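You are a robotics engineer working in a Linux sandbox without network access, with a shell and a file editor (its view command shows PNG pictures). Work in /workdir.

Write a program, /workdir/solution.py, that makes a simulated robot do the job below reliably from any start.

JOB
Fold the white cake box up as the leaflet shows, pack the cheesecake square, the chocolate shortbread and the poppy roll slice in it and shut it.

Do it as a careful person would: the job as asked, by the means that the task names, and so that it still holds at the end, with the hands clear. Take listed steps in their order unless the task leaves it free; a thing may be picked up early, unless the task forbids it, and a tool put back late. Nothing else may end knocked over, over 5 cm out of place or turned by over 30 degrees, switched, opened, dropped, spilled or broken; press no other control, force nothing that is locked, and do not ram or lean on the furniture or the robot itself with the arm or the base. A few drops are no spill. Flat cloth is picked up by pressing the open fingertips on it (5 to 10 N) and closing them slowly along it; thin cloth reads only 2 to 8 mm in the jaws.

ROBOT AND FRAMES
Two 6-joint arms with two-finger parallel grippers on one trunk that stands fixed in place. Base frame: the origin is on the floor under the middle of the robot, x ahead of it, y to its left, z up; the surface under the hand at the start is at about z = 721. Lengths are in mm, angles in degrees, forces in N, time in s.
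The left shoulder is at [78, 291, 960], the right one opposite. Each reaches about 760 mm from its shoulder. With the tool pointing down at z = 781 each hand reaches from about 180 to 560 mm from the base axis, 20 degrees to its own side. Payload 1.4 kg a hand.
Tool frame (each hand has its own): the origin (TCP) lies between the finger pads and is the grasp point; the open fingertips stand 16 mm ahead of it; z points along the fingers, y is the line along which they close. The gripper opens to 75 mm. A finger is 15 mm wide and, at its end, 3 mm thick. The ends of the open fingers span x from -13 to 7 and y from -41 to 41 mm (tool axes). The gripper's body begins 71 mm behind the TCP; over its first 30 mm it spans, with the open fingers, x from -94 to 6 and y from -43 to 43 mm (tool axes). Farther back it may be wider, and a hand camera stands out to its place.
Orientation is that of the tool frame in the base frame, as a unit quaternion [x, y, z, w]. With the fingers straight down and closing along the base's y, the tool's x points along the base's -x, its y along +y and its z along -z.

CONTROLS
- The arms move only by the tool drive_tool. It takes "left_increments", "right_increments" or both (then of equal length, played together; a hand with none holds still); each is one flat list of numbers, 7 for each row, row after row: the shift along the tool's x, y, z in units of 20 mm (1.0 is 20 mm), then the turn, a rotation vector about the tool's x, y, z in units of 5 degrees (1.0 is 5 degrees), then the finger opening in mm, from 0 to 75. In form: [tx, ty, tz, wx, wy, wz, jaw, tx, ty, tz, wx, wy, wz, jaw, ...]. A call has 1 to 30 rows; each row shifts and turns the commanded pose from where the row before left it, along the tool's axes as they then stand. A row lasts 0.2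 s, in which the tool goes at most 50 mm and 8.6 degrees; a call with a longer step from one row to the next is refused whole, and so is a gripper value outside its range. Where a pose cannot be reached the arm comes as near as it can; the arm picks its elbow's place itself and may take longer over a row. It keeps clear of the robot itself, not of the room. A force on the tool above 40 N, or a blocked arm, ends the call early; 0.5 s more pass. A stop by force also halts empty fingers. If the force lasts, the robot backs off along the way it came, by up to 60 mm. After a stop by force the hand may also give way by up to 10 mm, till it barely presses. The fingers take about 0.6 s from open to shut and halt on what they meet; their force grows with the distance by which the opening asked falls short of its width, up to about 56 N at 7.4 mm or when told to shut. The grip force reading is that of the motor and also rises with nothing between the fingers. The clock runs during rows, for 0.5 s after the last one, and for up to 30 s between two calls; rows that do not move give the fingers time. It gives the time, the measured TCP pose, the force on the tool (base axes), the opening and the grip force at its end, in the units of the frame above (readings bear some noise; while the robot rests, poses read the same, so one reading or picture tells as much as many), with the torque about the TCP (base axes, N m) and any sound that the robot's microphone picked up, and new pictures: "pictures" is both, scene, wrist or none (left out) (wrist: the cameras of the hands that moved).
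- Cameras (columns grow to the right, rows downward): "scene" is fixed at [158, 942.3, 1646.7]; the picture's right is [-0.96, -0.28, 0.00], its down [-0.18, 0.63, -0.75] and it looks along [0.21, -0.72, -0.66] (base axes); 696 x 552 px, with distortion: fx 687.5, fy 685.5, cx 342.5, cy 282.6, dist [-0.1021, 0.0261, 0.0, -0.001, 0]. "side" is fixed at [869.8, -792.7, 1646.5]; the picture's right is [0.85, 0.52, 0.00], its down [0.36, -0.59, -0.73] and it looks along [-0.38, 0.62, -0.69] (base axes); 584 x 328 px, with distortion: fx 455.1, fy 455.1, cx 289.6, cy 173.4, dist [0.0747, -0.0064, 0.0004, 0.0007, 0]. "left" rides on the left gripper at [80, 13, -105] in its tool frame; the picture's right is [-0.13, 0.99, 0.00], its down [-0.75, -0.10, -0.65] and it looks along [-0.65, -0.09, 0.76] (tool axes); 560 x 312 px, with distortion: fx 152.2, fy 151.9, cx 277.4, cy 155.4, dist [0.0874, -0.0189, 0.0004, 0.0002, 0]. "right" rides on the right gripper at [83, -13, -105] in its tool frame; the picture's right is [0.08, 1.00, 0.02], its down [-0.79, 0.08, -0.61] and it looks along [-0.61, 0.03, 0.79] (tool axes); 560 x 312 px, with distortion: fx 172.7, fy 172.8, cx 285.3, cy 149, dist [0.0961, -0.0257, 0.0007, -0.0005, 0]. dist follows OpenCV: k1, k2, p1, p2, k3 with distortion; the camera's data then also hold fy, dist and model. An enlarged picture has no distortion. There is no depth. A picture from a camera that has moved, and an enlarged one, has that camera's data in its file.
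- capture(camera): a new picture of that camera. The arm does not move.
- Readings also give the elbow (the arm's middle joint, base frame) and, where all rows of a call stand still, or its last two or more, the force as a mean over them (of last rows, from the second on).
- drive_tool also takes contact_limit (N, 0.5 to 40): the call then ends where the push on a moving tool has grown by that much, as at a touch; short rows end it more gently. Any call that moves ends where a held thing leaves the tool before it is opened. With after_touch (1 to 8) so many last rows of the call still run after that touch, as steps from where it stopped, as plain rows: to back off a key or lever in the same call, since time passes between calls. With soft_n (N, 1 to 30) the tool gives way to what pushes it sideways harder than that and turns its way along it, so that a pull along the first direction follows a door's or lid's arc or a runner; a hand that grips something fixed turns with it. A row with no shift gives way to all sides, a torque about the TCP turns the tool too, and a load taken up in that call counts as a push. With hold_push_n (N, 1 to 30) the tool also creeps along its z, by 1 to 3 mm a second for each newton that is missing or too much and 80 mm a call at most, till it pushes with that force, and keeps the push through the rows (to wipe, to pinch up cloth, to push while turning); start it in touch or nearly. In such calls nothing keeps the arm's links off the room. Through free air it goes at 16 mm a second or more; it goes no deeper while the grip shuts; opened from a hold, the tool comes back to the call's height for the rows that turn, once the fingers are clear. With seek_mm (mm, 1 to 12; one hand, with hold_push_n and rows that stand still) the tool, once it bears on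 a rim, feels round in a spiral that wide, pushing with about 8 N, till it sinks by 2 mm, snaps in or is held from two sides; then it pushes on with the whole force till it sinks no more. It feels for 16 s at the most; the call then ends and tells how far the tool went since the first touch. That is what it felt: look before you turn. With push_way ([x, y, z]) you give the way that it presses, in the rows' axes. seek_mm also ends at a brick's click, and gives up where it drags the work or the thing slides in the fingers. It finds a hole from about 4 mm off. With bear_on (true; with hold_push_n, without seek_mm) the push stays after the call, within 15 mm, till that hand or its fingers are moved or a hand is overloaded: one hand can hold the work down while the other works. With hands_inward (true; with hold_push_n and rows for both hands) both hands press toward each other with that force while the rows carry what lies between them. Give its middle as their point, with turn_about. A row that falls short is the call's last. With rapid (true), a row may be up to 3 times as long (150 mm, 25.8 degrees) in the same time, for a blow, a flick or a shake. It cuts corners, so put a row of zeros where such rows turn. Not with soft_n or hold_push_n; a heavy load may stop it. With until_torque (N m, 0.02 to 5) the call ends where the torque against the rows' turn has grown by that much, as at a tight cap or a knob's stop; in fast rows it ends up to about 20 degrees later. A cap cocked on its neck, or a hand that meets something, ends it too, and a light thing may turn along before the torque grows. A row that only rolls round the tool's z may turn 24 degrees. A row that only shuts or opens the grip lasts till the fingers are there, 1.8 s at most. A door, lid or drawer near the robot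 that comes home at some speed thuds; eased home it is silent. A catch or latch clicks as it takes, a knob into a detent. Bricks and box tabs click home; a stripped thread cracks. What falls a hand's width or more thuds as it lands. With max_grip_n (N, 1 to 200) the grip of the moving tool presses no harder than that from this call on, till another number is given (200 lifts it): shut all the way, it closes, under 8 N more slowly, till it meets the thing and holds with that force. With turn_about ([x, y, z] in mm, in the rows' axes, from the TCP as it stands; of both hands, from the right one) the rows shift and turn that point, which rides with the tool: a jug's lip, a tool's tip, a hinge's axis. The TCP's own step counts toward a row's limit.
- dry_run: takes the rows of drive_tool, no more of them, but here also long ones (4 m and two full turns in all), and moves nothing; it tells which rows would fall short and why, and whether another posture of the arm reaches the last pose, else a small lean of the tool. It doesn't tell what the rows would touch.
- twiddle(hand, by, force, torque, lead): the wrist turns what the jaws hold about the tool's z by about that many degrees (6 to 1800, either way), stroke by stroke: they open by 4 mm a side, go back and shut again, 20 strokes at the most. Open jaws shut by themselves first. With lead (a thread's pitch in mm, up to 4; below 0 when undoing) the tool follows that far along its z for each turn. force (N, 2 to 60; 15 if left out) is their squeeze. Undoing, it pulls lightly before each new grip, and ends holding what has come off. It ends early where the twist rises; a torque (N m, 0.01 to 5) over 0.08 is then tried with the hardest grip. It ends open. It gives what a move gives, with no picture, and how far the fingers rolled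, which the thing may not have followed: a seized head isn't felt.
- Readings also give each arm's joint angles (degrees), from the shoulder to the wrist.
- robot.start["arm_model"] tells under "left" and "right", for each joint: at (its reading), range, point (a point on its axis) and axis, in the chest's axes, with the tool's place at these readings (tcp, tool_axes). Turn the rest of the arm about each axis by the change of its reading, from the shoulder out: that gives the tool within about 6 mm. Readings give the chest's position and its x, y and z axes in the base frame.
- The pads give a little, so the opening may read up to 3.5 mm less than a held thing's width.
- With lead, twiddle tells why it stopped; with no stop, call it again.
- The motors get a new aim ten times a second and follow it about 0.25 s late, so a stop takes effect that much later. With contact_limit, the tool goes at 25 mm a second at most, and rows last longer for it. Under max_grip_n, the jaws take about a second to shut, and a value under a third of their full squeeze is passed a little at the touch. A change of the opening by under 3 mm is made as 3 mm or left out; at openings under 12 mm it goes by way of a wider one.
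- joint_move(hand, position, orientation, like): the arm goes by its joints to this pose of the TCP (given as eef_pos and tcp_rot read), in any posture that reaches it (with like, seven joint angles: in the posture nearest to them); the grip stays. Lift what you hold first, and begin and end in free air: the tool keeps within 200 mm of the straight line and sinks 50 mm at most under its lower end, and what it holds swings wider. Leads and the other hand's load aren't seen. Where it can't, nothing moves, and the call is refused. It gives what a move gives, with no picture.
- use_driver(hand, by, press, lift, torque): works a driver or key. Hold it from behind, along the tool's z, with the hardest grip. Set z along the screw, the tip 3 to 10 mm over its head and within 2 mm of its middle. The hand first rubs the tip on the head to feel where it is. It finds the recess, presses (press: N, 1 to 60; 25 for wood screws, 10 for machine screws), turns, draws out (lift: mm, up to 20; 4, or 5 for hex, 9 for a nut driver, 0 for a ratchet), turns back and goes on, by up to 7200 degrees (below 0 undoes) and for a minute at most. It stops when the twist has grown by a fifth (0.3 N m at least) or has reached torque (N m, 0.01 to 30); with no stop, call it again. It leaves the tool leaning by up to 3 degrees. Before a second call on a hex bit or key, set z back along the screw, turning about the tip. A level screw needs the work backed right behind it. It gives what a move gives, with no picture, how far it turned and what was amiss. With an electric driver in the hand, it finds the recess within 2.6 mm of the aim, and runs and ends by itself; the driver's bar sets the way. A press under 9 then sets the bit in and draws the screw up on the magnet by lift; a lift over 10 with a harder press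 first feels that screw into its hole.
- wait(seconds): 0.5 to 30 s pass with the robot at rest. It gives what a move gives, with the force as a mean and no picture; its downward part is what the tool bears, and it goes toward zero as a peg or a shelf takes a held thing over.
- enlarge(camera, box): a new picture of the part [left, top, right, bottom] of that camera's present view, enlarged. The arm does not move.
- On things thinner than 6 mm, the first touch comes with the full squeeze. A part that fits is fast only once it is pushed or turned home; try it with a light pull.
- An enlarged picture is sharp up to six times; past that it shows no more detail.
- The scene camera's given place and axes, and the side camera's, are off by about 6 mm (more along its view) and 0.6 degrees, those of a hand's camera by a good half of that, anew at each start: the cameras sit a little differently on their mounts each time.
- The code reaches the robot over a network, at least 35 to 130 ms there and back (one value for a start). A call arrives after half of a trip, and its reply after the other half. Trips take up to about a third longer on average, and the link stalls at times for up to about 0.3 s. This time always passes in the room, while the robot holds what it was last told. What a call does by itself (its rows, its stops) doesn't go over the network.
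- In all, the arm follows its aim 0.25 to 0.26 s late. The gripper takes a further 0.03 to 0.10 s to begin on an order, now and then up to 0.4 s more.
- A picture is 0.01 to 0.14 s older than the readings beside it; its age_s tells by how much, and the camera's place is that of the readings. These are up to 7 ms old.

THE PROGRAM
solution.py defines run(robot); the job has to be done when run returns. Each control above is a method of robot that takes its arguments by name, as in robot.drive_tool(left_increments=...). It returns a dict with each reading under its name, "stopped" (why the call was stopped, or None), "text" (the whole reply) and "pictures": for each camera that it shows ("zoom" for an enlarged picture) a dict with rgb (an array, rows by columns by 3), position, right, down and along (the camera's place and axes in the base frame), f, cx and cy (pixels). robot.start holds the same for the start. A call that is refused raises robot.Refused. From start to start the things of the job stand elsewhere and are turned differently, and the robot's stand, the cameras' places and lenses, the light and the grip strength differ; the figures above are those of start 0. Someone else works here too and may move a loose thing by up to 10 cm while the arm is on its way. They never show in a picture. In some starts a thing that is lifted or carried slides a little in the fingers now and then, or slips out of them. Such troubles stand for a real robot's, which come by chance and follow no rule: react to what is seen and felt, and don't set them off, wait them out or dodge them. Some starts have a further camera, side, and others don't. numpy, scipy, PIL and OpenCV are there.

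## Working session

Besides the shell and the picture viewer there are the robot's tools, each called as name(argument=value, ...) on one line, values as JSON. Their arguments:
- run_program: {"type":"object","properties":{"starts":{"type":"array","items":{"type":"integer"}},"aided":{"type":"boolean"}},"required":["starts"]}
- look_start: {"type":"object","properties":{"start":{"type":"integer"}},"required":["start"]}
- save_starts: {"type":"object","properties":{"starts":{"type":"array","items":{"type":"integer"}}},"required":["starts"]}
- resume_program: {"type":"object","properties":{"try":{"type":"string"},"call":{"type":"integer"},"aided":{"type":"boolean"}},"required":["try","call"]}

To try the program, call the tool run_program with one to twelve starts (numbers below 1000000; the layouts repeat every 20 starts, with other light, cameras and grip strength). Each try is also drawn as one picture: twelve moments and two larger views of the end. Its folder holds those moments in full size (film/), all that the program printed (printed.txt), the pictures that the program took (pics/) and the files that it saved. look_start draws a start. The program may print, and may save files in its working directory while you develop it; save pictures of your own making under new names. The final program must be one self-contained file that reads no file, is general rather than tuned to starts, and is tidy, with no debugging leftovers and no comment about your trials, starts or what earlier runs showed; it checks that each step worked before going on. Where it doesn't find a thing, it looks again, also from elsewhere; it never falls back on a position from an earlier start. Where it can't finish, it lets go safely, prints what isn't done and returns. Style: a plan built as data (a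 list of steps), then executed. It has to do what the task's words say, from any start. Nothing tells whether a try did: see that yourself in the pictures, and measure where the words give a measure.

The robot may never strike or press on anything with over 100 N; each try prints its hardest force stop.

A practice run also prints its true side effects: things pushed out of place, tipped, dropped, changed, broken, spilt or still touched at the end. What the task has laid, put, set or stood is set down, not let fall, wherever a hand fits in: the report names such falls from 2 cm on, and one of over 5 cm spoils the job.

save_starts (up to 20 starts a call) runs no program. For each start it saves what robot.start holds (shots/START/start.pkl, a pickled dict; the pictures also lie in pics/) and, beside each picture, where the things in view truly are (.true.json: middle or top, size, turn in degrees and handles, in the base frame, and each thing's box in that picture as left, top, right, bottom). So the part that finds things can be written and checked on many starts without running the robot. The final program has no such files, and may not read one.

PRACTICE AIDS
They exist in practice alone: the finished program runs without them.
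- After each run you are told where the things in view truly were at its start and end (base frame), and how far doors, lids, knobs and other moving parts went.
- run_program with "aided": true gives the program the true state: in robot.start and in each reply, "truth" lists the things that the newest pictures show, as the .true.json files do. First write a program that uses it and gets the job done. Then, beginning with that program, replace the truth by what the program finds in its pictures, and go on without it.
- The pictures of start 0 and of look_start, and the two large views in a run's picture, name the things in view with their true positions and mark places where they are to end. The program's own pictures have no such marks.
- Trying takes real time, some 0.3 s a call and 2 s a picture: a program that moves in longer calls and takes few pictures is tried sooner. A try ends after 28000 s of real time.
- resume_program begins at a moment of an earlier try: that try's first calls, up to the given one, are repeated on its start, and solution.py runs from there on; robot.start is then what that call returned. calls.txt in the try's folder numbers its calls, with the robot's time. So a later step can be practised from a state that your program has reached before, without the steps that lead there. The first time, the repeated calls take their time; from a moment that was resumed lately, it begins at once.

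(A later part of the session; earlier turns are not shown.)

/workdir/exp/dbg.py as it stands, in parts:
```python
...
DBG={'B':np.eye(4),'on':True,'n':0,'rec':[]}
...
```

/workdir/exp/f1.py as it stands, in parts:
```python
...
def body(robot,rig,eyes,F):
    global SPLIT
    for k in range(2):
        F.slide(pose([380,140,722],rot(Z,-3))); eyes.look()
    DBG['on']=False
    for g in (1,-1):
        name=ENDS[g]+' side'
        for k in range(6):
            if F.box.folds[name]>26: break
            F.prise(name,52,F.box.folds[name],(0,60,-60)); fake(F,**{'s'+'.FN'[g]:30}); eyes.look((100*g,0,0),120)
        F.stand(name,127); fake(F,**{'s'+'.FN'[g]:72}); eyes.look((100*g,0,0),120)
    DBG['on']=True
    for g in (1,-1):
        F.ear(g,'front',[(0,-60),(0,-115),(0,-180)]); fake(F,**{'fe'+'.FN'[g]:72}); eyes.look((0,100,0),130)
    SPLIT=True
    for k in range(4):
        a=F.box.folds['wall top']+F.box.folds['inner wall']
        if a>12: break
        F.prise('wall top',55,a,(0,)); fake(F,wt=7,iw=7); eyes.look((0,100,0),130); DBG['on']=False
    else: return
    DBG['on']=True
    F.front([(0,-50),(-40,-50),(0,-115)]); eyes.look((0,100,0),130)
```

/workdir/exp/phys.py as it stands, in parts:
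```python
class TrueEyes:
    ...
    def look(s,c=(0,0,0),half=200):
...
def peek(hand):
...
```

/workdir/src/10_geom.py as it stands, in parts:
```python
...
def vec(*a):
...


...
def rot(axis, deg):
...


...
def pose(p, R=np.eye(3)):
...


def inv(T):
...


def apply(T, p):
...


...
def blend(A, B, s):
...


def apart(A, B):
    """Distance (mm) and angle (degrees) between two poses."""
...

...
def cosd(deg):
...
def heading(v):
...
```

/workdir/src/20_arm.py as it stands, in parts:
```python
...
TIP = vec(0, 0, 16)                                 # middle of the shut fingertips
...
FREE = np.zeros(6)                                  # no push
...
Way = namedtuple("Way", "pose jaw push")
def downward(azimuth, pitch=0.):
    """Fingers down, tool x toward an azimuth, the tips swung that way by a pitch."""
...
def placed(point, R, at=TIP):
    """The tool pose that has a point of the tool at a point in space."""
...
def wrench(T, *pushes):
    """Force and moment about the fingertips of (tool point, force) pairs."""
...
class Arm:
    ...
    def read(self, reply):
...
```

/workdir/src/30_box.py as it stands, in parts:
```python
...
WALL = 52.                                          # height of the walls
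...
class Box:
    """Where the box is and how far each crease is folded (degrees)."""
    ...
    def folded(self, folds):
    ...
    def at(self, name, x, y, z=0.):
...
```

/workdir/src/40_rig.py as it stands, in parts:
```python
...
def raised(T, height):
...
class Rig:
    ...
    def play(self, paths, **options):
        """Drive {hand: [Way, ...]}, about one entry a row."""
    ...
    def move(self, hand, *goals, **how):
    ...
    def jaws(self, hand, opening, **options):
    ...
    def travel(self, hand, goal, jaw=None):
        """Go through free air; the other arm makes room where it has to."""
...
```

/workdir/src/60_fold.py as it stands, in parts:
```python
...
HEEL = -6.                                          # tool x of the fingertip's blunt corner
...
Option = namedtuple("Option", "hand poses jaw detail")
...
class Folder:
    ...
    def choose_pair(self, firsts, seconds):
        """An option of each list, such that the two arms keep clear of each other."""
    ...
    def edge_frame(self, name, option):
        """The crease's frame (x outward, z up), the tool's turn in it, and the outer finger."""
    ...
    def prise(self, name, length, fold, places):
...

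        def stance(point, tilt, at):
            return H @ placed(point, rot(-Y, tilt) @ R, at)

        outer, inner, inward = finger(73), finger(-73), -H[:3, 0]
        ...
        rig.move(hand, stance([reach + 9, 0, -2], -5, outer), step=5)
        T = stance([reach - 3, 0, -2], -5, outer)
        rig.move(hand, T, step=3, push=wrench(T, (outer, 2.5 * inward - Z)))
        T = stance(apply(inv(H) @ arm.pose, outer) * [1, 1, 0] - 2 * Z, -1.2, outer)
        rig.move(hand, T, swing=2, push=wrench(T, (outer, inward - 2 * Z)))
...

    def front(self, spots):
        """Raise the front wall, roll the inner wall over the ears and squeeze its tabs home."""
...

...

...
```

```bash
cd /workdir && python3 - <<'E'
s=open('src/60_fold.py').read()
s=s.replace('''        T = stance([reach - 3, 0, -2], -5, outer)
        rig.move(hand, T, step=3, push=wrench(T, (outer, 2.5 * inward - Z)))
''','''        goal = reach - 3
        for _ in range(4):
            T = stance([goal, 0, -2], -5, outer)
            rig.move(hand, T, step=3, push=wrench(T, (outer, inward - Z)))
            short = apply(inv(H) @ arm.pose, outer)[0] - (reach - 2)
            if short < 0:
                break
            goal -= short + 2
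''')
a=s.index("    def front(self")
s=s[:a]+'''    def handles(self, names, places, lift):
        """Ways to take a standing wall from above and lift the box by it."""
        for name, lean, pitch, along, hand, way in product(
                names, (0, 9, 18), (0, -15, 15, -30), places, HANDS, (1, -1)):
            H, R, _ = self.edge_frame(name, Option(hand, [], 0, (along, way, pitch)))
            out = WALL * cosd(min(90, self.box.folds[name] + lean)) / 2
            T, first = (H @ pose(np.zeros(3), rot(Y, lean)) @ placed([x, 0, 18], R) for x in (0, out))
            yield Option(hand, [T, first, pose(H[:3, :3] @ rot(Y, lean) @ (55 * Z)) @ first, raised(T, lift)],
                         44, (name, lean, pitch, along, way))

    def seize(self, option):
        hand, (T, first, above, _), jaw, _ = option
        self.rig.travel(hand, above, jaw)
        self.rig.move(hand, first, step=14)
        self.rig.play({hand: [Way(blend(first, T, s), jaw * (1 - s), FREE) for s in (.25, .5, .75, 1, 1, 1)]})

    def release(self, option):
        hand, (T, first, above, _), jaw, _ = option
        self.rig.move(hand, T)
        self.rig.play({hand: [Way(blend(T, first, s), jaw * s, FREE) for s in (.3, .6, 1, 1)]})
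        self.rig.move(hand, above)

    def front(self):
        """Raise the front wall, roll the inner wall over the ears and squeeze its tabs home."""
        rig, box = self.rig, self.box

        def ways(azimuth, pitch):
            R, lead = downward(azimuth, pitch), cosd(azimuth)
            corner = HEEL * np.sign(pitch)

            def way(point, tilt, width, up=0.):
                T = box.T @ placed(point, rot(-X, tilt) @ R, (corner, lead * width / 2, 16 - up))
                return Way(T, width, FREE)

            def bent(wall, roll):
                return Box(np.eye(4)).folded({"front wall": wall, "wall top": roll / 2, "inner wall": roll / 2})

            path = [way([0, 210, z], 40, 0) for z in (60, 12, 2)]
            for wall, roll, width in ((5, 5, 0), (15, 14, 0), (30, 20, 0), (48, 32, 30), (66, 50, 56)):
                path.append(way(bent(wall, roll).at("inner wall", 0, 194, -4), 40, width, 15) if wall < 40 else
                            way(bent(wall, roll).at("inner wall", 0, 180, -3), 40, width))
            for roll, height in ((62, 40), (90, 30), (120, 24), (150, 19), (168, 18), (180, 18)):
                shape = bent(91, roll)
                inner = shape.at("inner wall", 0, 180, -1)
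                span = shape.at("front wall", 0, 89.6 + height, -1) - inner
                path.append(way(inner, min(40, -heading(span[1:])) * (roll < 160), np.linalg.norm(span)))
            return path

        options = [Option(hand, [w.pose for w in ways(*detail)], 50, detail)
                   for hand in HANDS for detail in product((180, 0), (0, -15, 15, -30))]
        work, hold = self.choose_pair(options, self.handles(("near side", "far side"), (0, 40, -40), 35))
        hand, path, T = work.hand, ways(*work.detail), hold.poses[0]
        self.seize(hold)
        rig.travel(hand, path[0].pose, 0)
        rig.move(hand, path[1].pose, path[2].pose)
        rig.move(hold.hand, hold.poses[3], step=10)
        peek(hand)
        rig.move(hand, path[3].pose, step=8)
        rig.move(hold.hand, T, step=8)
        rig.move(hold.hand, T, push=wrench(T, (TIP, -15 * Z)))
        peek(hand)
        for a, b in zip(path[3:], path[4:]):
            n = 1 + int(max(apart(a.pose, b.pose) / vec(8, 4)))
            rig.play({hand: [Way(blend(a.pose, b.pose, s), a.jaw + s * (b.jaw - a.jaw), FREE)
                             for s in np.arange(1, n + 1) / n]})
            peek(hand)
        rig.jaws(hand, 0)
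        peek(hand)
        rig.jaws(hand, 30)
        rig.move(hand, raised(path[-1].pose, 70))
        self.release(hold)


'''
open('src/60_fold.py','w').write(s)
s=open('exp/f1.py').read()
s=s[:s.index("    SPLIT=True")].replace("    DBG['on']=True\n","")+'''    DBG['on']=True
    F.front(); eyes.look((0,100,0),130)
'''
open('exp/f1.py','w').write(s.replace("[380,140,722]","[375,120,722]").replace("    global SPLIT\n","    DBG['on']=False\n"))
E
./mk f1; python3 mock.py && tail -32 log.txt
```

```text
calls 129 sim 213 cpu 2
  #86 l[-47 94 31] e[-2 2 1] w30.0  {'arm_model': {'left': {'at': [25.12, 27.21, 0.0, 81.47, 70.87, 89.23, 24.97], 'range': [[-148.0, 173.0], [-88.0, 118.0], [0.0, 0.0], [2.0, 175.0], [-88.0, 88.0], [2.0, 178.0], [-118.0, 118.0]], 'point': [[60.0, 300.0, -40.9], [78.1, 291.5, 0.0], [78.1, 291.5, 0.0], [187.4, 240.2, 234.8], [414.9, 133.6, 213.1], [451.2, 116.6, 139.4], [415.5, 132.8, 103.8]], 'axis': [[0.0, 0.0, -1.0], [0.4245, 0.9054, 0.0], [0.0, 0.0, 0.0], [0.4245, 0.9054, 0.0], [0.4245, 0.9054, 0.0], [0.9054, -0.4245, 0.0077], [-0.0013, 0.0155, 0.9999]], 'slides': [False, False, False, False, False, False, False], 'tcp': [371.7, 130.9, -27.2], 'tool_axes': [[-1.0, 0.0027, -0.0013], [0.0027, 0.9999, -0.0155], [0.0013, -0.0155, -0.9999]]}, 'right': {'at': [20.35, 20.06, 0.0, 91.69, 67.66, 89.31, 20.34], 'range': [[-148.0, 173.0], [-88.0, 118.0], [0.0, 0.0], [2.0, 175.0], [-88.0, 88.0], [2.0, 178.0], [-118.0, 118.0]], 'point': [[60.0, -300.0, -40.9], [78.7, -293.0, 0.0], [78.7, -293.0, 0.0], [163.6, -261.5, 248.0], [397.8, -174.7, 213.0], [435.6, -160.7, 139.4], [398.8, -173.9, 103.7]], 'axis': [[0.0, 0.0, 1.0], [-0.3477, 0.9376, 0.0], [0.0, 0.0, 0.0], [-0.3477, 0.9376, 0.0], [-0.3477, 0.9376, 0.0], [-0.9376, -0.3477, -0.0103], [0.0055, 0.0149, -0.9999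]], 'slides': [False, False, False, False, False, False, False], 'tcp': [355.5, -172.0, -27.6], 'tool_axes': [[-1.0, -0.0001, -0.0055], [-0.0002, 0.9999, 0.0149], [0.0055, 0.0149, -0.9999]]}}}
  #87 l[-53 91 88] e[3 0 4] w30.0  {'arm_model': {'left': {'at': [25.12, 27.21, 0.0, 81.47, 70.87, 89.23, 24.97], 'range': [[-148.0, 173.0], [-88.0, 118.0], [0.0, 0.0], [2.0, 175.0], [-88.0, 88.0], [2.0, 178.0], [-118.0, 118.0]], 'point': [[60.0, 300.0, -40.9], [78.1, 291.5, 0.0], [78.1, 291.5, 0.0], [187.4, 240.2, 234.8], [414.9, 133.6, 213.1], [451.2, 116.6, 139.4], [415.5, 132.8, 103.8]], 'axis': [[0.0, 0.0, -1.0], [0.4245, 0.9054, 0.0], [0.0, 0.0, 0.0], [0.4245, 0.9054, 0.0], [0.4245, 0.9054, 0.0], [0.9054, -0.4245, 0.0077], [-0.0013, 0.0155, 0.9999]], 'slides': [False, False, False, False, False, False, False], 'tcp': [371.7, 130.9, -27.2], 'tool_axes': [[-1.0, 0.0027, -0.0013], [0.0027, 0.9999, -0.0155], [0.0013, -0.0155, -0.9999]]}, 'right': {'at': [20.35, 20.06, 0.0, 91.69, 67.66, 89.31, 20.34], 'range': [[-148.0, 173.0], [-88.0, 118.0], [0.0, 0.0], [2.0, 175.0], [-88.0, 88.0], [2.0, 178.0], [-118.0, 118.0]], 'point': [[60.0, -300.0, -40.9], [78.7, -293.0, 0.0], [78.7, -293.0, 0.0], [163.6, -261.5, 248.0], [397.8, -174.7, 213.0], [435.6, -160.7, 139.4], [398.8, -173.9, 103.7]], 'axis': [[0.0, 0.0, 1.0], [-0.3477, 0.9376, 0.0], [0.0, 0.0, 0.0], [-0.3477, 0.9376, 0.0], [-0.3477, 0.9376, 0.0], [-0.9376, -0.3477, -0.0103], [0.0055, 0.0149, -0.9999]], 'slides': [False, False, False, False, False, False, False], 'tcp': [355.5, -172.0, -27.6], 'tool_axes': [[-1.0, -0.0001, -0.0055], [-0.0002, 0.9999, 0.0149], [0.0055, 0.0149, -0.9999]]}}}
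  #88 r[8 -114 5] e[2 1 3] w50.0  {'arm_model': {'left': {'at': [25.12, 27.21, 0.0, 81.47, 70.87, 89.23, 24.97], 'range': [[-148.0, 173.0], [-88.0, 118.0], [0.0, 0.0], [2.0, 175.0], [-88.0, 88.0], [2.0, 178.0], [-118.0, 118.0]], 'point': [[60.0, 300.0, -40.9], [78.1, 291.5, 0.0], [78.1, 291.5, 0.0], [187.4, 240.2, 234.8], [414.9, 133.6, 213.1], [451.2, 116.6, 139.4], [415.5, 132.8, 103.8]], 'axis': [[0.0, 0.0, -1.0], [0.4245, 0.9054, 0.0], [0.0, 0.0, 0.0], [0.4245, 0.9054, 0.0], [0.4245, 0.9054, 0.0], [0.9054, -0.4245, 0.0077], [-0.0013, 0.0155, 0.9999]], 'slides': [False, False, False, False, False, False, False], 'tcp': [371.7, 130.9, -27.2], 'tool_axes': [[-1.0, 0.0027, -0.0013], [0.0027, 0.9999, -0.0155], [0.0013, -0.0155, -0.9999]]}, 'right': {'at': [20.35, 20.06, 0.0, 91.69, 67.66, 89.31, 20.34], 'range': [[-148.0, 173.0], [-88.0, 118.0], [0.0, 0.0], [2.0, 175.0], [-88.0, 88.0], [2.0, 178.0], [-118.0, 118.0]], 'point': [[60.0, -300.0, -40.9], [78.7, -293.0, 0.0], [78.7, -293.0, 0.0], [163.6, -261.5, 248.0], [397.8, -174.7, 213.0], [435.6, -160.7, 139.4], [398.8, -173.9, 103.7]], 'axis': [[0.0, 0.0, 1.0], [-0.3477, 0.9376, 0.0], [0.0, 0.0, 0.0], [-0.3477, 0.9376, 0.0], [-0.3477, 0.9376, 0.0], [-0.9376, -0.3477, -0.0103], [0.0055, 0.0149, -0.9999]], 'slides': [False, False, False, False, False, False, False], 'tcp': [355.5, -172.0, -27.6], 'tool_axes': [[-1.0, -0.0001, -0.0055], [-0.0002, 0.9999, 0.0149], [0.0055, 0.0149, -0.9999]]}}}
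  #89 r[8 -114 83] e[2 1 6] w50.0  {'arm_model': {'left': {'at': [25.12, 27.21, 0.0, 81.47, 70.87, 89.23, 24.97], 'range': [[-148.0, 173.0], [-88.0, 118.0], [0.0, 0.0], [2.0, 175.0], [-88.0, 88.0], [2.0, 178.0], [-118.0, 118.0]], 'point': [[60.0, 300.0, -40.9], [78.1, 291.5, 0.0], [78.1, 291.5, 0.0], [187.4, 240.2, 234.8], [414.9, 133.6, 213.1], [451.2, 116.6, 139.4], [415.5, 132.8, 103.8]], 'axis': [[0.0, 0.0, -1.0], [0.4245, 0.9054, 0.0], [0.0, 0.0, 0.0], [0.4245, 0.9054, 0.0], [0.4245, 0.9054, 0.0], [0.9054, -0.4245, 0.0077], [-0.0013, 0.0155, 0.9999]], 'slides': [False, False, False, False, False, False, False], 'tcp': [371.7, 130.9, -27.2], 'tool_axes': [[-1.0, 0.0027, -0.0013], [0.0027, 0.9999, -0.0155], [0.0013, -0.0155, -0.9999]]}, 'right': {'at': [20.35, 20.06, 0.0, 91.69, 67.66, 89.31, 20.34], 'range': [[-148.0, 173.0], [-88.0, 118.0], [0.0, 0.0], [2.0, 175.0], [-88.0, 88.0], [2.0, 178.0], [-118.0, 118.0]], 'point': [[60.0, -300.0, -40.9], [78.7, -293.0, 0.0], [78.7, -293.0, 0.0], [163.6, -261.5, 248.0], [397.8, -174.7, 213.0], [435.6, -160.7, 139.4], [398.8, -173.9, 103.7]], 'axis': [[0.0, 0.0, 1.0], [-0.3477, 0.9376, 0.0], [0.0, 0.0, 0.0], [-0.3477, 0.9376, 0.0], [-0.3477, 0.9376, 0.0], [-0.9376, -0.3477, -0.0103], [0.0055, 0.0149, -0.9999]], 'slides': [False, False, False, False, False, False, False], 'tcp': [355.5, -172.0, -27.6], 'tool_axes': [[-1.0, -0.0001, -0.0055], [-0.0002, 0.9999, 0.0149], [0.0055, 0.0149, -0.9999]]}}}
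look #90 
pair 25.0 [('left', (180, 0)), ('right', ('near side', 0, -30, -40, 1))]
  #91 r[-95 -39 76] e[-1 1 3] w44.0  {'arm_model': {'left': {'at': [25.12, 27.21, 0.0, 81.47, 70.87, 89.23, 24.97], 'range': [[-148.0, 173.0], [-88.0, 118.0], [0.0, 0.0], [2.0, 175.0], [-88.0, 88.0], [2.0, 178.0], [-118.0, 118.0]], 'point': [[60.0, 300.0, -40.9], [78.1, 291.5, 0.0], [78.1, 291.5, 0.0], [187.4, 240.2, 234.8], [414.9, 133.6, 213.1], [451.2, 116.6, 139.4], [415.5, 132.8, 103.8]], 'axis': [[0.0, 0.0, -1.0], [0.4245, 0.9054, 0.0], [0.0, 0.0, 0.0], [0.4245, 0.9054, 0.0], [0.4245, 0.9054, 0.0], [0.9054, -0.4245, 0.0077], [-0.0013, 0.0155, 0.9999]], 'slides': [False, False, False, False, False, False, False], 'tcp': [371.7, 130.9, -27.2], 'tool_axes': [[-1.0, 0.0027, -0.0013], [0.0027, 0.9999, -0.0155], [0.0013, -0.0155, -0.9999]]}, 'right': {'at': [20.35, 20.06, 0.0, 91.69, 67.66, 89.31, 20.34], 'range': [[-148.0, 173.0], [-88.0, 118.0], [0.0, 0.0], [2.0, 175.0], [-88.0, 88.0], [2.0, 178.0], [-118.0, 118.0]], 'point': [[60.0, -300.0, -40.9], [78.7, -293.0, 0.0], [78.7, -293.0, 0.0], [163.6, -261.5, 248.0], [397.8, -174.7, 213.0], [435.6, -160.7, 139.4], [398.8, -173.9, 103.7]], 'axis': [[0.0, 0.0, 1.0], [-0.3477, 0.9376, 0.0], [0.0, 0.0, 0.0], [-0.3477, 0.9376, 0.0], [-0.3477, 0.9376, 0.0], [-0.9376, -0.3477, -0.0103], [0.0055, 0.0149, -0.9999]], 'slides': [False, False, False, False, False, False, False], 'tcp': [355.5, -172.0, -27.6], 'tool_axes': [[-1.0, -0.0001, -0.0055], [-0.0002, 0.9999, 0.0149], [0.0055, 0.0149, -0.9999]]}}}
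  #92 r[-97 -42 13] e[-3 -2 -5] w44.0  {'arm_model': {'left': {'at': [25.12, 27.21, 0.0, 81.47, 70.87, 89.23, 24.97], 'range': [[-148.0, 173.0], [-88.0, 118.0], [0.0, 0.0], [2.0, 175.0], [-88.0, 88.0], [2.0, 178.0], [-118.0, 118.0]], 'point': [[60.0, 300.0, -40.9], [78.1, 291.5, 0.0], [78.1, 291.5, 0.0], [187.4, 240.2, 234.8], [414.9, 133.6, 213.1], [451.2, 116.6, 139.4], [415.5, 132.8, 103.8]], 'axis': [[0.0, 0.0, -1.0], [0.4245, 0.9054, 0.0], [0.0, 0.0, 0.0], [0.4245, 0.9054, 0.0], [0.4245, 0.9054, 0.0], [0.9054, -0.4245, 0.0077], [-0.0013, 0.0155, 0.9999]], 'slides': [False, False, False, False, False, False, False], 'tcp': [371.7, 130.9, -27.2], 'tool_axes': [[-1.0, 0.0027, -0.0013], [0.0027, 0.9999, -0.0155], [0.0013, -0.0155, -0.9999]]}, 'right': {'at': [20.35, 20.06, 0.0, 91.69, 67.66, 89.31, 20.34], 'range': [[-148.0, 173.0], [-88.0, 118.0], [0.0, 0.0], [2.0, 175.0], [-88.0, 88.0], [2.0, 178.0], [-118.0, 118.0]], 'point': [[60.0, -300.0, -40.9], [78.7, -293.0, 0.0], [78.7, -293.0, 0.0], [163.6, -261.5, 248.0], [397.8, -174.7, 213.0], [435.6, -160.7, 139.4], [398.8, -173.9, 103.7]], 'axis': [[0.0, 0.0, 1.0], [-0.3477, 0.9376, 0.0], [0.0, 0.0, 0.0], [-0.3477, 0.9376, 0.0], [-0.3477, 0.9376, 0.0], [-0.9376, -0.3477, -0.0103], [0.0055, 0.0149, -0.9999]], 'slides': [False, False, False, False, False, False, False], 'tcp': [355.5, -172.0, -27.6], 'tool_axes': [[-1.0, -0.0001, -0.0055], [-0.0002, 0.9999, 0.0149], [0.0055, 0.0149, -0.9999]]}}}
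  #93 r[-87 -40 15] e[-1 -0 -3] w0.0  {'arm_model': {'left': {'at': [25.12, 27.21, 0.0, 81.47, 70.87, 89.23, 24.97], 'range': [[-148.0, 173.0], [-88.0, 118.0], [0.0, 0.0], [2.0, 175.0], [-88.0, 88.0], [2.0, 178.0], [-118.0, 118.0]], 'point': [[60.0, 300.0, -40.9], [78.1, 291.5, 0.0], [78.1, 291.5, 0.0], [187.4, 240.2, 234.8], [414.9, 133.6, 213.1], [451.2, 116.6, 139.4], [415.5, 132.8, 103.8]], 'axis': [[0.0, 0.0, -1.0], [0.4245, 0.9054, 0.0], [0.0, 0.0, 0.0], [0.4245, 0.9054, 0.0], [0.4245, 0.9054, 0.0], [0.9054, -0.4245, 0.0077], [-0.0013, 0.0155, 0.9999]], 'slides': [False, False, False, False, False, False, False], 'tcp': [371.7, 130.9, -27.2], 'tool_axes': [[-1.0, 0.0027, -0.0013], [0.0027, 0.9999, -0.0155], [0.0013, -0.0155, -0.9999]]}, 'right': {'at': [20.35, 20.06, 0.0, 91.69, 67.66, 89.31, 20.34], 'range': [[-148.0, 173.0], [-88.0, 118.0], [0.0, 0.0], [2.0, 175.0], [-88.0, 88.0], [2.0, 178.0], [-118.0, 118.0]], 'point': [[60.0, -300.0, -40.9], [78.7, -293.0, 0.0], [78.7, -293.0, 0.0], [163.6, -261.5, 248.0], [397.8, -174.7, 213.0], [435.6, -160.7, 139.4], [398.8, -173.9, 103.7]], 'axis': [[0.0, 0.0, 1.0], [-0.3477, 0.9376, 0.0], [0.0, 0.0, 0.0], [-0.3477, 0.9376, 0.0], [-0.3477, 0.9376, 0.0], [-0.9376, -0.3477, -0.0103], [0.0055, 0.0149, -0.9999]], 'slides': [False, False, False, False, False, False, False], 'tcp': [355.5, -172.0, -27.6], 'tool_axes': [[-1.0, -0.0001, -0.0055], [-0.0002, 0.9999, 0.0149], [0.0055, 0.0149, -0.9999]]}}}
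  #94 l[0 209 59] e[0 -1 -1] w0.0  {'arm_model': {'left': {'at': [25.12, 27.21, 0.0, 81.47, 70.87, 89.23, 24.97], 'range': [[-148.0, 173.0], [-88.0, 118.0], [0.0, 0.0], [2.0, 175.0], [-88.0, 88.0], [2.0, 178.0], [-118.0, 118.0]], 'point': [[60.0, 300.0, -40.9], [78.1, 291.5, 0.0], [78.1, 291.5, 0.0], [187.4, 240.2, 234.8], [414.9, 133.6, 213.1], [451.2, 116.6, 139.4], [415.5, 132.8, 103.8]], 'axis': [[0.0, 0.0, -1.0], [0.4245, 0.9054, 0.0], [0.0, 0.0, 0.0], [0.4245, 0.9054, 0.0], [0.4245, 0.9054, 0.0], [0.9054, -0.4245, 0.0077], [-0.0013, 0.0155, 0.9999]], 'slides': [False, False, False, False, False, False, False], 'tcp': [371.7, 130.9, -27.2], 'tool_axes': [[-1.0, 0.0027, -0.0013], [0.0027, 0.9999, -0.0155], [0.0013, -0.0155, -0.9999]]}, 'right': {'at': [20.35, 20.06, 0.0, 91.69, 67.66, 89.31, 20.34], 'range': [[-148.0, 173.0], [-88.0, 118.0], [0.0, 0.0], [2.0, 175.0], [-88.0, 88.0], [2.0, 178.0], [-118.0, 118.0]], 'point': [[60.0, -300.0, -40.9], [78.7, -293.0, 0.0], [78.7, -293.0, 0.0], [163.6, -261.5, 248.0], [397.8, -174.7, 213.0], [435.6, -160.7, 139.4], [398.8, -173.9, 103.7]], 'axis': [[0.0, 0.0, 1.0], [-0.3477, 0.9376, 0.0], [0.0, 0.0, 0.0], [-0.3477, 0.9376, 0.0], [-0.3477, 0.9376, 0.0], [-0.9376, -0.3477, -0.0103], [0.0055, 0.0149, -0.9999]], 'slides': [False, False, False, False, False, False, False], 'tcp': [355.5, -172.0, -27.6], 'tool_axes': [[-1.0, -0.0001, -0.0055], [-0.0002, 0.9999, 0.0149], [0.0055, 0.0149, -0.9999]]}}}
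  #95 l[2 210 -1] e[2 0 -3] w0.0  {'arm_model': {'left': {'at': [25.12, 27.21, 0.0, 81.47, 70.87, 89.23, 24.97], 'range': [[-148.0, 173.0], [-88.0, 118.0], [0.0, 0.0], [2.0, 175.0], [-88.0, 88.0], [2.0, 178.0], [-118.0, 118.0]], 'point': [[60.0, 300.0, -40.9], [78.1, 291.5, 0.0], [78.1, 291.5, 0.0], [187.4, 240.2, 234.8], [414.9, 133.6, 213.1], [451.2, 116.6, 139.4], [415.5, 132.8, 103.8]], 'axis': [[0.0, 0.0, -1.0], [0.4245, 0.9054, 0.0], [0.0, 0.0, 0.0], [0.4245, 0.9054, 0.0], [0.4245, 0.9054, 0.0], [0.9054, -0.4245, 0.0077], [-0.0013, 0.0155, 0.9999]], 'slides': [False, False, False, False, False, False, False], 'tcp': [371.7, 130.9, -27.2], 'tool_axes': [[-1.0, 0.0027, -0.0013], [0.0027, 0.9999, -0.0155], [0.0013, -0.0155, -0.9999]]}, 'right': {'at': [20.35, 20.06, 0.0, 91.69, 67.66, 89.31, 20.34], 'range': [[-148.0, 173.0], [-88.0, 118.0], [0.0, 0.0], [2.0, 175.0], [-88.0, 88.0], [2.0, 178.0], [-118.0, 118.0]], 'point': [[60.0, -300.0, -40.9], [78.7, -293.0, 0.0], [78.7, -293.0, 0.0], [163.6, -261.5, 248.0], [397.8, -174.7, 213.0], [435.6, -160.7, 139.4], [398.8, -173.9, 103.7]], 'axis': [[0.0, 0.0, 1.0], [-0.3477, 0.9376, 0.0], [0.0, 0.0, 0.0], [-0.3477, 0.9376, 0.0], [-0.3477, 0.9376, 0.0], [-0.9376, -0.3477, -0.0103], [0.0055, 0.0149, -0.9999]], 'slides': [False, False, False, False, False, False, False], 'tcp': [355.5, -172.0, -27.6], 'tool_axes': [[-1.0, -0.0001, -0.0055], [-0.0002, 0.9999, 0.0149], [0.0055, 0.0149, -0.9999]]}}}
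  #96 r[-85 -37 59] e[1 3 6] w0.0  {'arm_model': {'left': {'at': [25.12, 27.21, 0.0, 81.47, 70.87, 89.23, 24.97], 'range': [[-148.0, 173.0], [-88.0, 118.0], [0.0, 0.0], [2.0, 175.0], [-88.0, 88.0], [2.0, 178.0], [-118.0, 118.0]], 'point': [[60.0, 300.0, -40.9], [78.1, 291.5, 0.0], [78.1, 291.5, 0.0], [187.4, 240.2, 234.8], [414.9, 133.6, 213.1], [451.2, 116.6, 139.4], [415.5, 132.8, 103.8]], 'axis': [[0.0, 0.0, -1.0], [0.4245, 0.9054, 0.0], [0.0, 0.0, 0.0], [0.4245, 0.9054, 0.0], [0.4245, 0.9054, 0.0], [0.9054, -0.4245, 0.0077], [-0.0013, 0.0155, 0.9999]], 'slides': [False, False, False, False, False, False, False], 'tcp': [371.7, 130.9, -27.2], 'tool_axes': [[-1.0, 0.0027, -0.0013], [0.0027, 0.9999, -0.0155], [0.0013, -0.0155, -0.9999]]}, 'right': {'at': [20.35, 20.06, 0.0, 91.69, 67.66, 89.31, 20.34], 'range': [[-148.0, 173.0], [-88.0, 118.0], [0.0, 0.0], [2.0, 175.0], [-88.0, 88.0], [2.0, 178.0], [-118.0, 118.0]], 'point': [[60.0, -300.0, -40.9], [78.7, -293.0, 0.0], [78.7, -293.0, 0.0], [163.6, -261.5, 248.0], [397.8, -174.7, 213.0], [435.6, -160.7, 139.4], [398.8, -173.9, 103.7]], 'axis': [[0.0, 0.0, 1.0], [-0.3477, 0.9376, 0.0], [0.0, 0.0, 0.0], [-0.3477, 0.9376, 0.0], [-0.3477, 0.9376, 0.0], [-0.9376, -0.3477, -0.0103], [0.0055, 0.0149, -0.9999]], 'slides': [False, False, False, False, False, False, False], 'tcp': [355.5, -172.0, -27.6], 'tool_axes': [[-1.0, -0.0001, -0.0055], [-0.0002, 0.9999, 0.0149], [0.0055, 0.0149, -0.9999]]}}}
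  #98 l[2 183 0] e[2 -1 2] w0.0  {'arm_model': {'left': {'at': [25.12, 27.21, 0.0, 81.47, 70.87, 89.23, 24.97], 'range': [[-148.0, 173.0], [-88.0, 118.0], [0.0, 0.0], [2.0, 175.0], [-88.0, 88.0], [2.0, 178.0], [-118.0, 118.0]], 'point': [[60.0, 300.0, -40.9], [78.1, 291.5, 0.0], [78.1, 291.5, 0.0], [187.4, 240.2, 234.8], [414.9, 133.6, 213.1], [451.2, 116.6, 139.4], [415.5, 132.8, 103.8]], 'axis': [[0.0, 0.0, -1.0], [0.4245, 0.9054, 0.0], [0.0, 0.0, 0.0], [0.4245, 0.9054, 0.0], [0.4245, 0.9054, 0.0], [0.9054, -0.4245, 0.0077], [-0.0013, 0.0155, 0.9999]], 'slides': [False, False, False, False, False, False, False], 'tcp': [371.7, 130.9, -27.2], 'tool_axes': [[-1.0, 0.0027, -0.0013], [0.0027, 0.9999, -0.0155], [0.0013, -0.0155, -0.9999]]}, 'right': {'at': [20.35, 20.06, 0.0, 91.69, 67.66, 89.31, 20.34], 'range': [[-148.0, 173.0], [-88.0, 118.0], [0.0, 0.0], [2.0, 175.0], [-88.0, 88.0], [2.0, 178.0], [-118.0, 118.0]], 'point': [[60.0, -300.0, -40.9], [78.7, -293.0, 0.0], [78.7, -293.0, 0.0], [163.6, -261.5, 248.0], [397.8, -174.7, 213.0], [435.6, -160.7, 139.4], [398.8, -173.9, 103.7]], 'axis': [[0.0, 0.0, 1.0], [-0.3477, 0.9376, 0.0], [0.0, 0.0, 0.0], [-0.3477, 0.9376, 0.0], [-0.3477, 0.9376, 0.0], [-0.9376, -0.3477, -0.0103], [0.0055, 0.0149, -0.9999]], 'slides': [False, False, False, False, False, False, False], 'tcp': [355.5, -172.0, -27.6], 'tool_axes': [[-1.0, -0.0001, -0.0055], [-0.0002, 0.9999, 0.0149], [0.0055, 0.0149, -0.9999]]}}}
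< truncated lines 15-23 >
...5.0], [-88.0, 88.0], [2.0, 178.0], [-118.0, 118.0]], 'point': [[60.0, -300.0, -40.9], [78.7, -293.0, 0.0], [78.7, -293.0, 0.0], [163.6, -261.5, 248.0], [397.8, -174.7, 213.0], [435.6, -160.7, 139.4], [398.8, -173.9, 103.7]], 'axis': [[0.0, 0.0, 1.0], [-0.3477, 0.9376, 0.0], [0.0, 0.0, 0.0], [-0.3477, 0.9376, 0.0], [-0.3477, 0.9376, 0.0], [-0.9376, -0.3477, -0.0103], [0.0055, 0.0149, -0.9999]], 'slides': [False, False, False, False, False, False, False], 'tcp': [355.5, -172.0, -27.6], 'tool_axes': [[-1.0, -0.0001, -0.0055], [-0.0002, 0.9999, 0.0149], [0.0055, 0.0149, -0.9999]]}}}
  #116 l[2 79 19] e[2 1 -3] w23.9  {'arm_model': {'left': {'at': [25.12, 27.21, 0.0, 81.47, 70.87, 89.23, 24.97], 'range': [[-148.0, 173.0], [-88.0, 118.0], [0.0, 0.0], [2.0, 175.0], [-88.0, 88.0], [2.0, 178.0], [-118.0, 118.0]], 'point': [[60.0, 300.0, -40.9], [78.1, 291.5, 0.0], [78.1, 291.5, 0.0], [187.4, 240.2, 234.8], [414.9, 133.6, 213.1], [451.2, 116.6, 139.4], [415.5, 132.8, 103.8]], 'axis': [[0.0, 0.0, -1.0], [0.4245, 0.9054, 0.0], [0.0, 0.0, 0.0], [0.4245, 0.9054, 0.0], [0.4245, 0.9054, 0.0], [0.9054, -0.4245, 0.0077], [-0.0013, 0.0155, 0.9999]], 'slides': [False, False, False, False, False, False, False], 'tcp': [371.7, 130.9, -27.2], 'tool_axes': [[-1.0, 0.0027, -0.0013], [0.0027, 0.9999, -0.0155], [0.0013, -0.0155, -0.9999]]}, 'right': {'at': [20.35, 20.06, 0.0, 91.69, 67.66, 89.31, 20.34], 'range': [[-148.0, 173.0], [-88.0, 118.0], [0.0, 0.0], [2.0, 175.0], [-88.0, 88.0], [2.0, 178.0], [-118.0, 118.0]], 'point': [[60.0, -300.0, -40.9], [78.7, -293.0, 0.0], [78.7, -293.0, 0.0], [163.6, -261.5, 248.0], [397.8, -174.7, 213.0], [435.6, -160.7, 139.4], [398.8, -173.9, 103.7]], 'axis': [[0.0, 0.0, 1.0], [-0.3477, 0.9376, 0.0], [0.0, 0.0, 0.0], [-0.3477, 0.9376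, 0.0], [-0.3477, 0.9376, 0.0], [-0.9376, -0.3477, -0.0103], [0.0055, 0.0149, -0.9999]], 'slides': [False, False, False, False, False, False, False], 'tcp': [355.5, -172.0, -27.6], 'tool_axes': [[-1.0, -0.0001, -0.0055], [-0.0002, 0.9999, 0.0149], [0.0055, 0.0149, -0.9999]]}}}
  #118 l[-0 84 18] e[-0 0 -2] w13.8  {'arm_model': {'left': {'at': [25.12, 27.21, 0.0, 81.47, 70.87, 89.23, 24.97], 'range': [[-148.0, 173.0], [-88.0, 118.0], [0.0, 0.0], [2.0, 175.0], [-88.0, 88.0], [2.0, 178.0], [-118.0, 118.0]], 'point': [[60.0, 300.0, -40.9], [78.1, 291.5, 0.0], [78.1, 291.5, 0.0], [187.4, 240.2, 234.8], [414.9, 133.6, 213.1], [451.2, 116.6, 139.4], [415.5, 132.8, 103.8]], 'axis': [[0.0, 0.0, -1.0], [0.4245, 0.9054, 0.0], [0.0, 0.0, 0.0], [0.4245, 0.9054, 0.0], [0.4245, 0.9054, 0.0], [0.9054, -0.4245, 0.0077], [-0.0013, 0.0155, 0.9999]], 'slides': [False, False, False, False, False, False, False], 'tcp': [371.7, 130.9, -27.2], 'tool_axes': [[-1.0, 0.0027, -0.0013], [0.0027, 0.9999, -0.0155], [0.0013, -0.0155, -0.9999]]}, 'right': {'at': [20.35, 20.06, 0.0, 91.69, 67.66, 89.31, 20.34], 'range': [[-148.0, 173.0], [-88.0, 118.0], [0.0, 0.0], [2.0, 175.0], [-88.0, 88.0], [2.0, 178.0], [-118.0, 118.0]], 'point': [[60.0, -300.0, -40.9], [78.7, -293.0, 0.0], [78.7, -293.0, 0.0], [163.6, -261.5, 248.0], [397.8, -174.7, 213.0], [435.6, -160.7, 139.4], [398.8, -173.9, 103.7]], 'axis': [[0.0, 0.0, 1.0], [-0.3477, 0.9376, 0.0], [0.0, 0.0, 0.0], [-0.3477, 0.9376, 0.0], [-0.3477, 0.9376, 0.0], [-0.9376, -0.3477, -0.0103], [0.0055, 0.0149, -0.9999]], 'slides': [False, False, False, False, False, False, False], 'tcp': [355.5, -172.0, -27.6], 'tool_axes': [[-1.0, -0.0001, -0.0055], [-0.0002, 0.9999, 0.0149], [0.0055, 0.0149, -0.9999]]}}}
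  #120 l[-3 89 14] e[-3 2 -4] w6.7  {'arm_model': {'left': {'at': [25.12, 27.21, 0.0, 81.47, 70.87, 89.23, 24.97], 'range': [[-148.0, 173.0], [-88.0, 118.0], [0.0, 0.0], [2.0, 175.0], [-88.0, 88.0], [2.0, 178.0], [-118.0, 118.0]], 'point': [[60.0, 300.0, -40.9], [78.1, 291.5, 0.0], [78.1, 291.5, 0.0], [187.4, 240.2, 234.8], [414.9, 133.6, 213.1], [451.2, 116.6, 139.4], [415.5, 132.8, 103.8]], 'axis': [[0.0, 0.0, -1.0], [0.4245, 0.9054, 0.0], [0.0, 0.0, 0.0], [0.4245, 0.9054, 0.0], [0.4245, 0.9054, 0.0], [0.9054, -0.4245, 0.0077], [-0.0013, 0.0155, 0.9999]], 'slides': [False, False, False, False, False, False, False], 'tcp': [371.7, 130.9, -27.2], 'tool_axes': [[-1.0, 0.0027, -0.0013], [0.0027, 0.9999, -0.0155], [0.0013, -0.0155, -0.9999]]}, 'right': {'at': [20.35, 20.06, 0.0, 91.69, 67.66, 89.31, 20.34], 'range': [[-148.0, 173.0], [-88.0, 118.0], [0.0, 0.0], [2.0, 175.0], [-88.0, 88.0], [2.0, 178.0], [-118.0, 118.0]], 'point': [[60.0, -300.0, -40.9], [78.7, -293.0, 0.0], [78.7, -293.0, 0.0], [163.6, -261.5, 248.0], [397.8, -174.7, 213.0], [435.6, -160.7, 139.4], [398.8, -173.9, 103.7]], 'axis': [[0.0, 0.0, 1.0], [-0.3477, 0.9376, 0.0], [0.0, 0.0, 0.0], [-0.3477, 0.9376, 0.0], [-0.3477, 0.9376, 0.0], [-0.9376, -0.3477, -0.0103], [0.0055, 0.0149, -0.9999]], 'slides': [False, False, False, False, False, False, False], 'tcp': [355.5, -172.0, -27.6], 'tool_axes': [[-1.0, -0.0001, -0.0055], [-0.0002, 0.9999, 0.0149], [0.0055, 0.0149, -0.9999]]}}}
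  #122 l[-3 89 14] e[-3 2 -4] w0.0  {'arm_model': {'left': {'at': [25.12, 27.21, 0.0, 81.47, 70.87, 89.23, 24.97], 'range': [[-148.0, 173.0], [-88.0, 118.0], [0.0, 0.0], [2.0, 175.0], [-88.0, 88.0], [2.0, 178.0], [-118.0, 118.0]], 'point': [[60.0, 300.0, -40.9], [78.1, 291.5, 0.0], [78.1, 291.5, 0.0], [187.4, 240.2, 234.8], [414.9, 133.6, 213.1], [451.2, 116.6, 139.4], [415.5, 132.8, 103.8]], 'axis': [[0.0, 0.0, -1.0], [0.4245, 0.9054, 0.0], [0.0, 0.0, 0.0], [0.4245, 0.9054, 0.0], [0.4245, 0.9054, 0.0], [0.9054, -0.4245, 0.0077], [-0.0013, 0.0155, 0.9999]], 'slides': [False, False, False, False, False, False, False], 'tcp': [371.7, 130.9, -27.2], 'tool_axes': [[-1.0, 0.0027, -0.0013], [0.0027, 0.9999, -0.0155], [0.0013, -0.0155, -0.9999]]}, 'right': {'at': [20.35, 20.06, 0.0, 91.69, 67.66, 89.31, 20.34], 'range': [[-148.0, 173.0], [-88.0, 118.0], [0.0, 0.0], [2.0, 175.0], [-88.0, 88.0], [2.0, 178.0], [-118.0, 118.0]], 'point': [[60.0, -300.0, -40.9], [78.7, -293.0, 0.0], [78.7, -293.0, 0.0], [163.6, -261.5, 248.0], [397.8, -174.7, 213.0], [435.6, -160.7, 139.4], [398.8, -173.9, 103.7]], 'axis': [[0.0, 0.0, 1.0], [-0.3477, 0.9376, 0.0], [0.0, 0.0, 0.0], [-0.3477, 0.9376, 0.0], [-0.3477, 0.9376, 0.0], [-0.9376, -0.3477, -0.0103], [0.0055, 0.0149, -0.9999]], 'slides': [False, False, False, False, False, False, False], 'tcp': [355.5, -172.0, -27.6], 'tool_axes': [[-1.0, -0.0001, -0.0055], [-0.0002, 0.9999, 0.0149], [0.0055, 0.0149, -0.9999]]}}}
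  #124 l[-3 89 14] e[-3 2 -4] w30.0  {'arm_model': {'left': {'at': [25.12, 27.21, 0.0, 81.47, 70.87, 89.23, 24.97], 'range': [[-148.0, 173.0], [-88.0, 118.0], [0.0, 0.0], [2.0, 175.0], [-88.0, 88.0], [2.0, 178.0], [-118.0, 118.0]], 'point': [[60.0, 300.0, -40.9], [78.1, 291.5, 0.0], [78.1, 291.5, 0.0], [187.4, 240.2, 234.8], [414.9, 133.6, 213.1], [451.2, 116.6, 139.4], [415.5, 132.8, 103.8]], 'axis': [[0.0, 0.0, -1.0], [0.4245, 0.9054, 0.0], [0.0, 0.0, 0.0], [0.4245, 0.9054, 0.0], [0.4245, 0.9054, 0.0], [0.9054, -0.4245, 0.0077], [-0.0013, 0.0155, 0.9999]], 'slides': [False, False, False, False, False, False, False], 'tcp': [371.7, 130.9, -27.2], 'tool_axes': [[-1.0, 0.0027, -0.0013], [0.0027, 0.9999, -0.0155], [0.0013, -0.0155, -0.9999]]}, 'right': {'at': [20.35, 20.06, 0.0, 91.69, 67.66, 89.31, 20.34], 'range': [[-148.0, 173.0], [-88.0, 118.0], [0.0, 0.0], [2.0, 175.0], [-88.0, 88.0], [2.0, 178.0], [-118.0, 118.0]], 'point': [[60.0, -300.0, -40.9], [78.7, -293.0, 0.0], [78.7, -293.0, 0.0], [163.6, -261.5, 248.0], [397.8, -174.7, 213.0], [435.6, -160.7, 139.4], [398.8, -173.9, 103.7]], 'axis': [[0.0, 0.0, 1.0], [-0.3477, 0.9376, 0.0], [0.0, 0.0, 0.0], [-0.3477, 0.9376, 0.0], [-0.3477, 0.9376, 0.0], [-0.9376, -0.3477, -0.0103], [0.0055, 0.0149, -0.9999]], 'slides': [False, False, False, False, False, False, False], 'tcp': [355.5, -172.0, -27.6], 'tool_axes': [[-1.0, -0.0001, -0.0055], [-0.0002, 0.9999, 0.0149], [0.0055, 0.0149, -0.9999]]}}}
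  #125 l[3 88 93] e[3 1 5] w30.0  {'arm_model': {'left': {'at': [25.12, 27.21, 0.0, 81.47, 70.87, 89.23, 24.97], 'range': [[-148.0, 173.0], [-88.0, 118.0], [0.0, 0.0], [2.0, 175.0], [-88.0, 88.0], [2.0, 178.0], [-118.0, 118.0]], 'point': [[60.0, 300.0, -40.9], [78.1, 291.5, 0.0], [78.1, 291.5, 0.0], [187.4, 240.2, 234.8], [414.9, 133.6, 213.1], [451.2, 116.6, 139.4], [415.5, 132.8, 103.8]], 'axis': [[0.0, 0.0, -1.0], [0.4245, 0.9054, 0.0], [0.0, 0.0, 0.0], [0.4245, 0.9054, 0.0], [0.4245, 0.9054, 0.0], [0.9054, -0.4245, 0.0077], [-0.0013, 0.0155, 0.9999]], 'slides': [False, False, False, False, False, False, False], 'tcp': [371.7, 130.9, -27.2], 'tool_axes': [[-1.0, 0.0027, -0.0013], [0.0027, 0.9999, -0.0155], [0.0013, -0.0155, -0.9999]]}, 'right': {'at': [20.35, 20.06, 0.0, 91.69, 67.66, 89.31, 20.34], 'range': [[-148.0, 173.0], [-88.0, 118.0], [0.0, 0.0], [2.0, 175.0], [-88.0, 88.0], [2.0, 178.0], [-118.0, 118.0]], 'point': [[60.0, -300.0, -40.9], [78.7, -293.0, 0.0], [78.7, -293.0, 0.0], [163.6, -261.5, 248.0], [397.8, -174.7, 213.0], [435.6, -160.7, 139.4], [398.8, -173.9, 103.7]], 'axis': [[0.0, 0.0, 1.0], [-0.3477, 0.9376, 0.0], [0.0, 0.0, 0.0], [-0.3477, 0.9376, 0.0], [-0.3477, 0.9376, 0.0], [-0.9376, -0.3477, -0.0103], [0.0055, 0.0149, -0.9999]], 'slides': [False, False, False, False, False, False, False], 'tcp': [355.5, -172.0, -27.6], 'tool_axes': [[-1.0, -0.0001, -0.0055], [-0.0002, 0.9999, 0.0149], [0.0055, 0.0149, -0.9999]]}}}
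  #126 r[-83 -34 24] e[3 6 6] w0.0  {'arm_model': {'left': {'at': [25.12, 27.21, 0.0, 81.47, 70.87, 89.23, 24.97], 'range': [[-148.0, 173.0], [-88.0, 118.0], [0.0, 0.0], [2.0, 175.0], [-88.0, 88.0], [2.0, 178.0], [-118.0, 118.0]], 'point': [[60.0, 300.0, -40.9], [78.1, 291.5, 0.0], [78.1, 291.5, 0.0], [187.4, 240.2, 234.8], [414.9, 133.6, 213.1], [451.2, 116.6, 139.4], [415.5, 132.8, 103.8]], 'axis': [[0.0, 0.0, -1.0], [0.4245, 0.9054, 0.0], [0.0, 0.0, 0.0], [0.4245, 0.9054, 0.0], [0.4245, 0.9054, 0.0], [0.9054, -0.4245, 0.0077], [-0.0013, 0.0155, 0.9999]], 'slides': [False, False, False, False, False, False, False], 'tcp': [371.7, 130.9, -27.2], 'tool_axes': [[-1.0, 0.0027, -0.0013], [0.0027, 0.9999, -0.0155], [0.0013, -0.0155, -0.9999]]}, 'right': {'at': [20.35, 20.06, 0.0, 91.69, 67.66, 89.31, 20.34], 'range': [[-148.0, 173.0], [-88.0, 118.0], [0.0, 0.0], [2.0, 175.0], [-88.0, 88.0], [2.0, 178.0], [-118.0, 118.0]], 'point': [[60.0, -300.0, -40.9], [78.7, -293.0, 0.0], [78.7, -293.0, 0.0], [163.6, -261.5, 248.0], [397.8, -174.7, 213.0], [435.6, -160.7, 139.4], [398.8, -173.9, 103.7]], 'axis': [[0.0, 0.0, 1.0], [-0.3477, 0.9376, 0.0], [0.0, 0.0, 0.0], [-0.3477, 0.9376, 0.0], [-0.3477, 0.9376, 0.0], [-0.9376, -0.3477, -0.0103], [0.0055, 0.0149, -0.9999]], 'slides': [False, False, False, False, False, False, False], 'tcp': [355.5, -172.0, -27.6], 'tool_axes': [[-1.0, -0.0001, -0.0055], [-0.0002, 0.9999, 0.0149], [0.0055, 0.0149, -0.9999]]}}}
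  #127 r[-93 -40 21] e[1 0 3] w44.0  {'arm_model': {'left': {'at': [25.12, 27.21, 0.0, 81.47, 70.87, 89.23, 24.97], 'range': [[-148.0, 173.0], [-88.0, 118.0], [0.0, 0.0], [2.0, 175.0], [-88.0, 88.0], [2.0, 178.0], [-118.0, 118.0]], 'point': [[60.0, 300.0, -40.9], [78.1, 291.5, 0.0], [78.1, 291.5, 0.0], [187.4, 240.2, 234.8], [414.9, 133.6, 213.1], [451.2, 116.6, 139.4], [415.5, 132.8, 103.8]], 'axis': [[0.0, 0.0, -1.0], [0.4245, 0.9054, 0.0], [0.0, 0.0, 0.0], [0.4245, 0.9054, 0.0], [0.4245, 0.9054, 0.0], [0.9054, -0.4245, 0.0077], [-0.0013, 0.0155, 0.9999]], 'slides': [False, False, False, False, False, False, False], 'tcp': [371.7, 130.9, -27.2], 'tool_axes': [[-1.0, 0.0027, -0.0013], [0.0027, 0.9999, -0.0155], [0.0013, -0.0155, -0.9999]]}, 'right': {'at': [20.35, 20.06, 0.0, 91.69, 67.66, 89.31, 20.34], 'range': [[-148.0, 173.0], [-88.0, 118.0], [0.0, 0.0], [2.0, 175.0], [-88.0, 88.0], [2.0, 178.0], [-118.0, 118.0]], 'point': [[60.0, -300.0, -40.9], [78.7, -293.0, 0.0], [78.7, -293.0, 0.0], [163.6, -261.5, 248.0], [397.8, -174.7, 213.0], [435.6, -160.7, 139.4], [398.8, -173.9, 103.7]], 'axis': [[0.0, 0.0, 1.0], [-0.3477, 0.9376, 0.0], [0.0, 0.0, 0.0], [-0.3477, 0.9376, 0.0], [-0.3477, 0.9376, 0.0], [-0.9376, -0.3477, -0.0103], [0.0055, 0.0149, -0.9999]], 'slides': [False, False, False, False, False, False, False], 'tcp': [355.5, -172.0, -27.6], 'tool_axes': [[-1.0, -0.0001, -0.0055], [-0.0002, 0.9999, 0.0149], [0.0055, 0.0149, -0.9999]]}}}
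  #128 r[-92 -38 79] e[2 2 6] w44.0  {'arm_model': {'left': {'at': [25.12, 27.21, 0.0, 81.47, 70.87, 89.23, 24.97], 'range': [[-148.0, 173.0], [-88.0, 118.0], [0.0, 0.0], [2.0, 175.0], [-88.0, 88.0], [2.0, 178.0], [-118.0, 118.0]], 'point': [[60.0, 300.0, -40.9], [78.1, 291.5, 0.0], [78.1, 291.5, 0.0], [187.4, 240.2, 234.8], [414.9, 133.6, 213.1], [451.2, 116.6, 139.4], [415.5, 132.8, 103.8]], 'axis': [[0.0, 0.0, -1.0], [0.4245, 0.9054, 0.0], [0.0, 0.0, 0.0], [0.4245, 0.9054, 0.0], [0.4245, 0.9054, 0.0], [0.9054, -0.4245, 0.0077], [-0.0013, 0.0155, 0.9999]], 'slides': [False, False, False, False, False, False, False], 'tcp': [371.7, 130.9, -27.2], 'tool_axes': [[-1.0, 0.0027, -0.0013], [0.0027, 0.9999, -0.0155], [0.0013, -0.0155, -0.9999]]}, 'right': {'at': [20.35, 20.06, 0.0, 91.69, 67.66, 89.31, 20.34], 'range': [[-148.0, 173.0], [-88.0, 118.0], [0.0, 0.0], [2.0, 175.0], [-88.0, 88.0], [2.0, 178.0], [-118.0, 118.0]], 'point': [[60.0, -300.0, -40.9], [78.7, -293.0, 0.0], [78.7, -293.0, 0.0], [163.6, -261.5, 248.0], [397.8, -174.7, 213.0], [435.6, -160.7, 139.4], [398.8, -173.9, 103.7]], 'axis': [[0.0, 0.0, 1.0], [-0.3477, 0.9376, 0.0], [0.0, 0.0, 0.0], [-0.3477, 0.9376, 0.0], [-0.3477, 0.9376, 0.0], [-0.9376, -0.3477, -0.0103], [0.0055, 0.0149, -0.9999]], 'slides': [False, False, False, False, False, False, False], 'tcp': [355.5, -172.0, -27.6], 'tool_axes': [[-1.0, -0.0001, -0.0055], [-0.0002, 0.9999, 0.0149], [0.0055, 0.0149, -0.9999]]}}}
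look #129 
```

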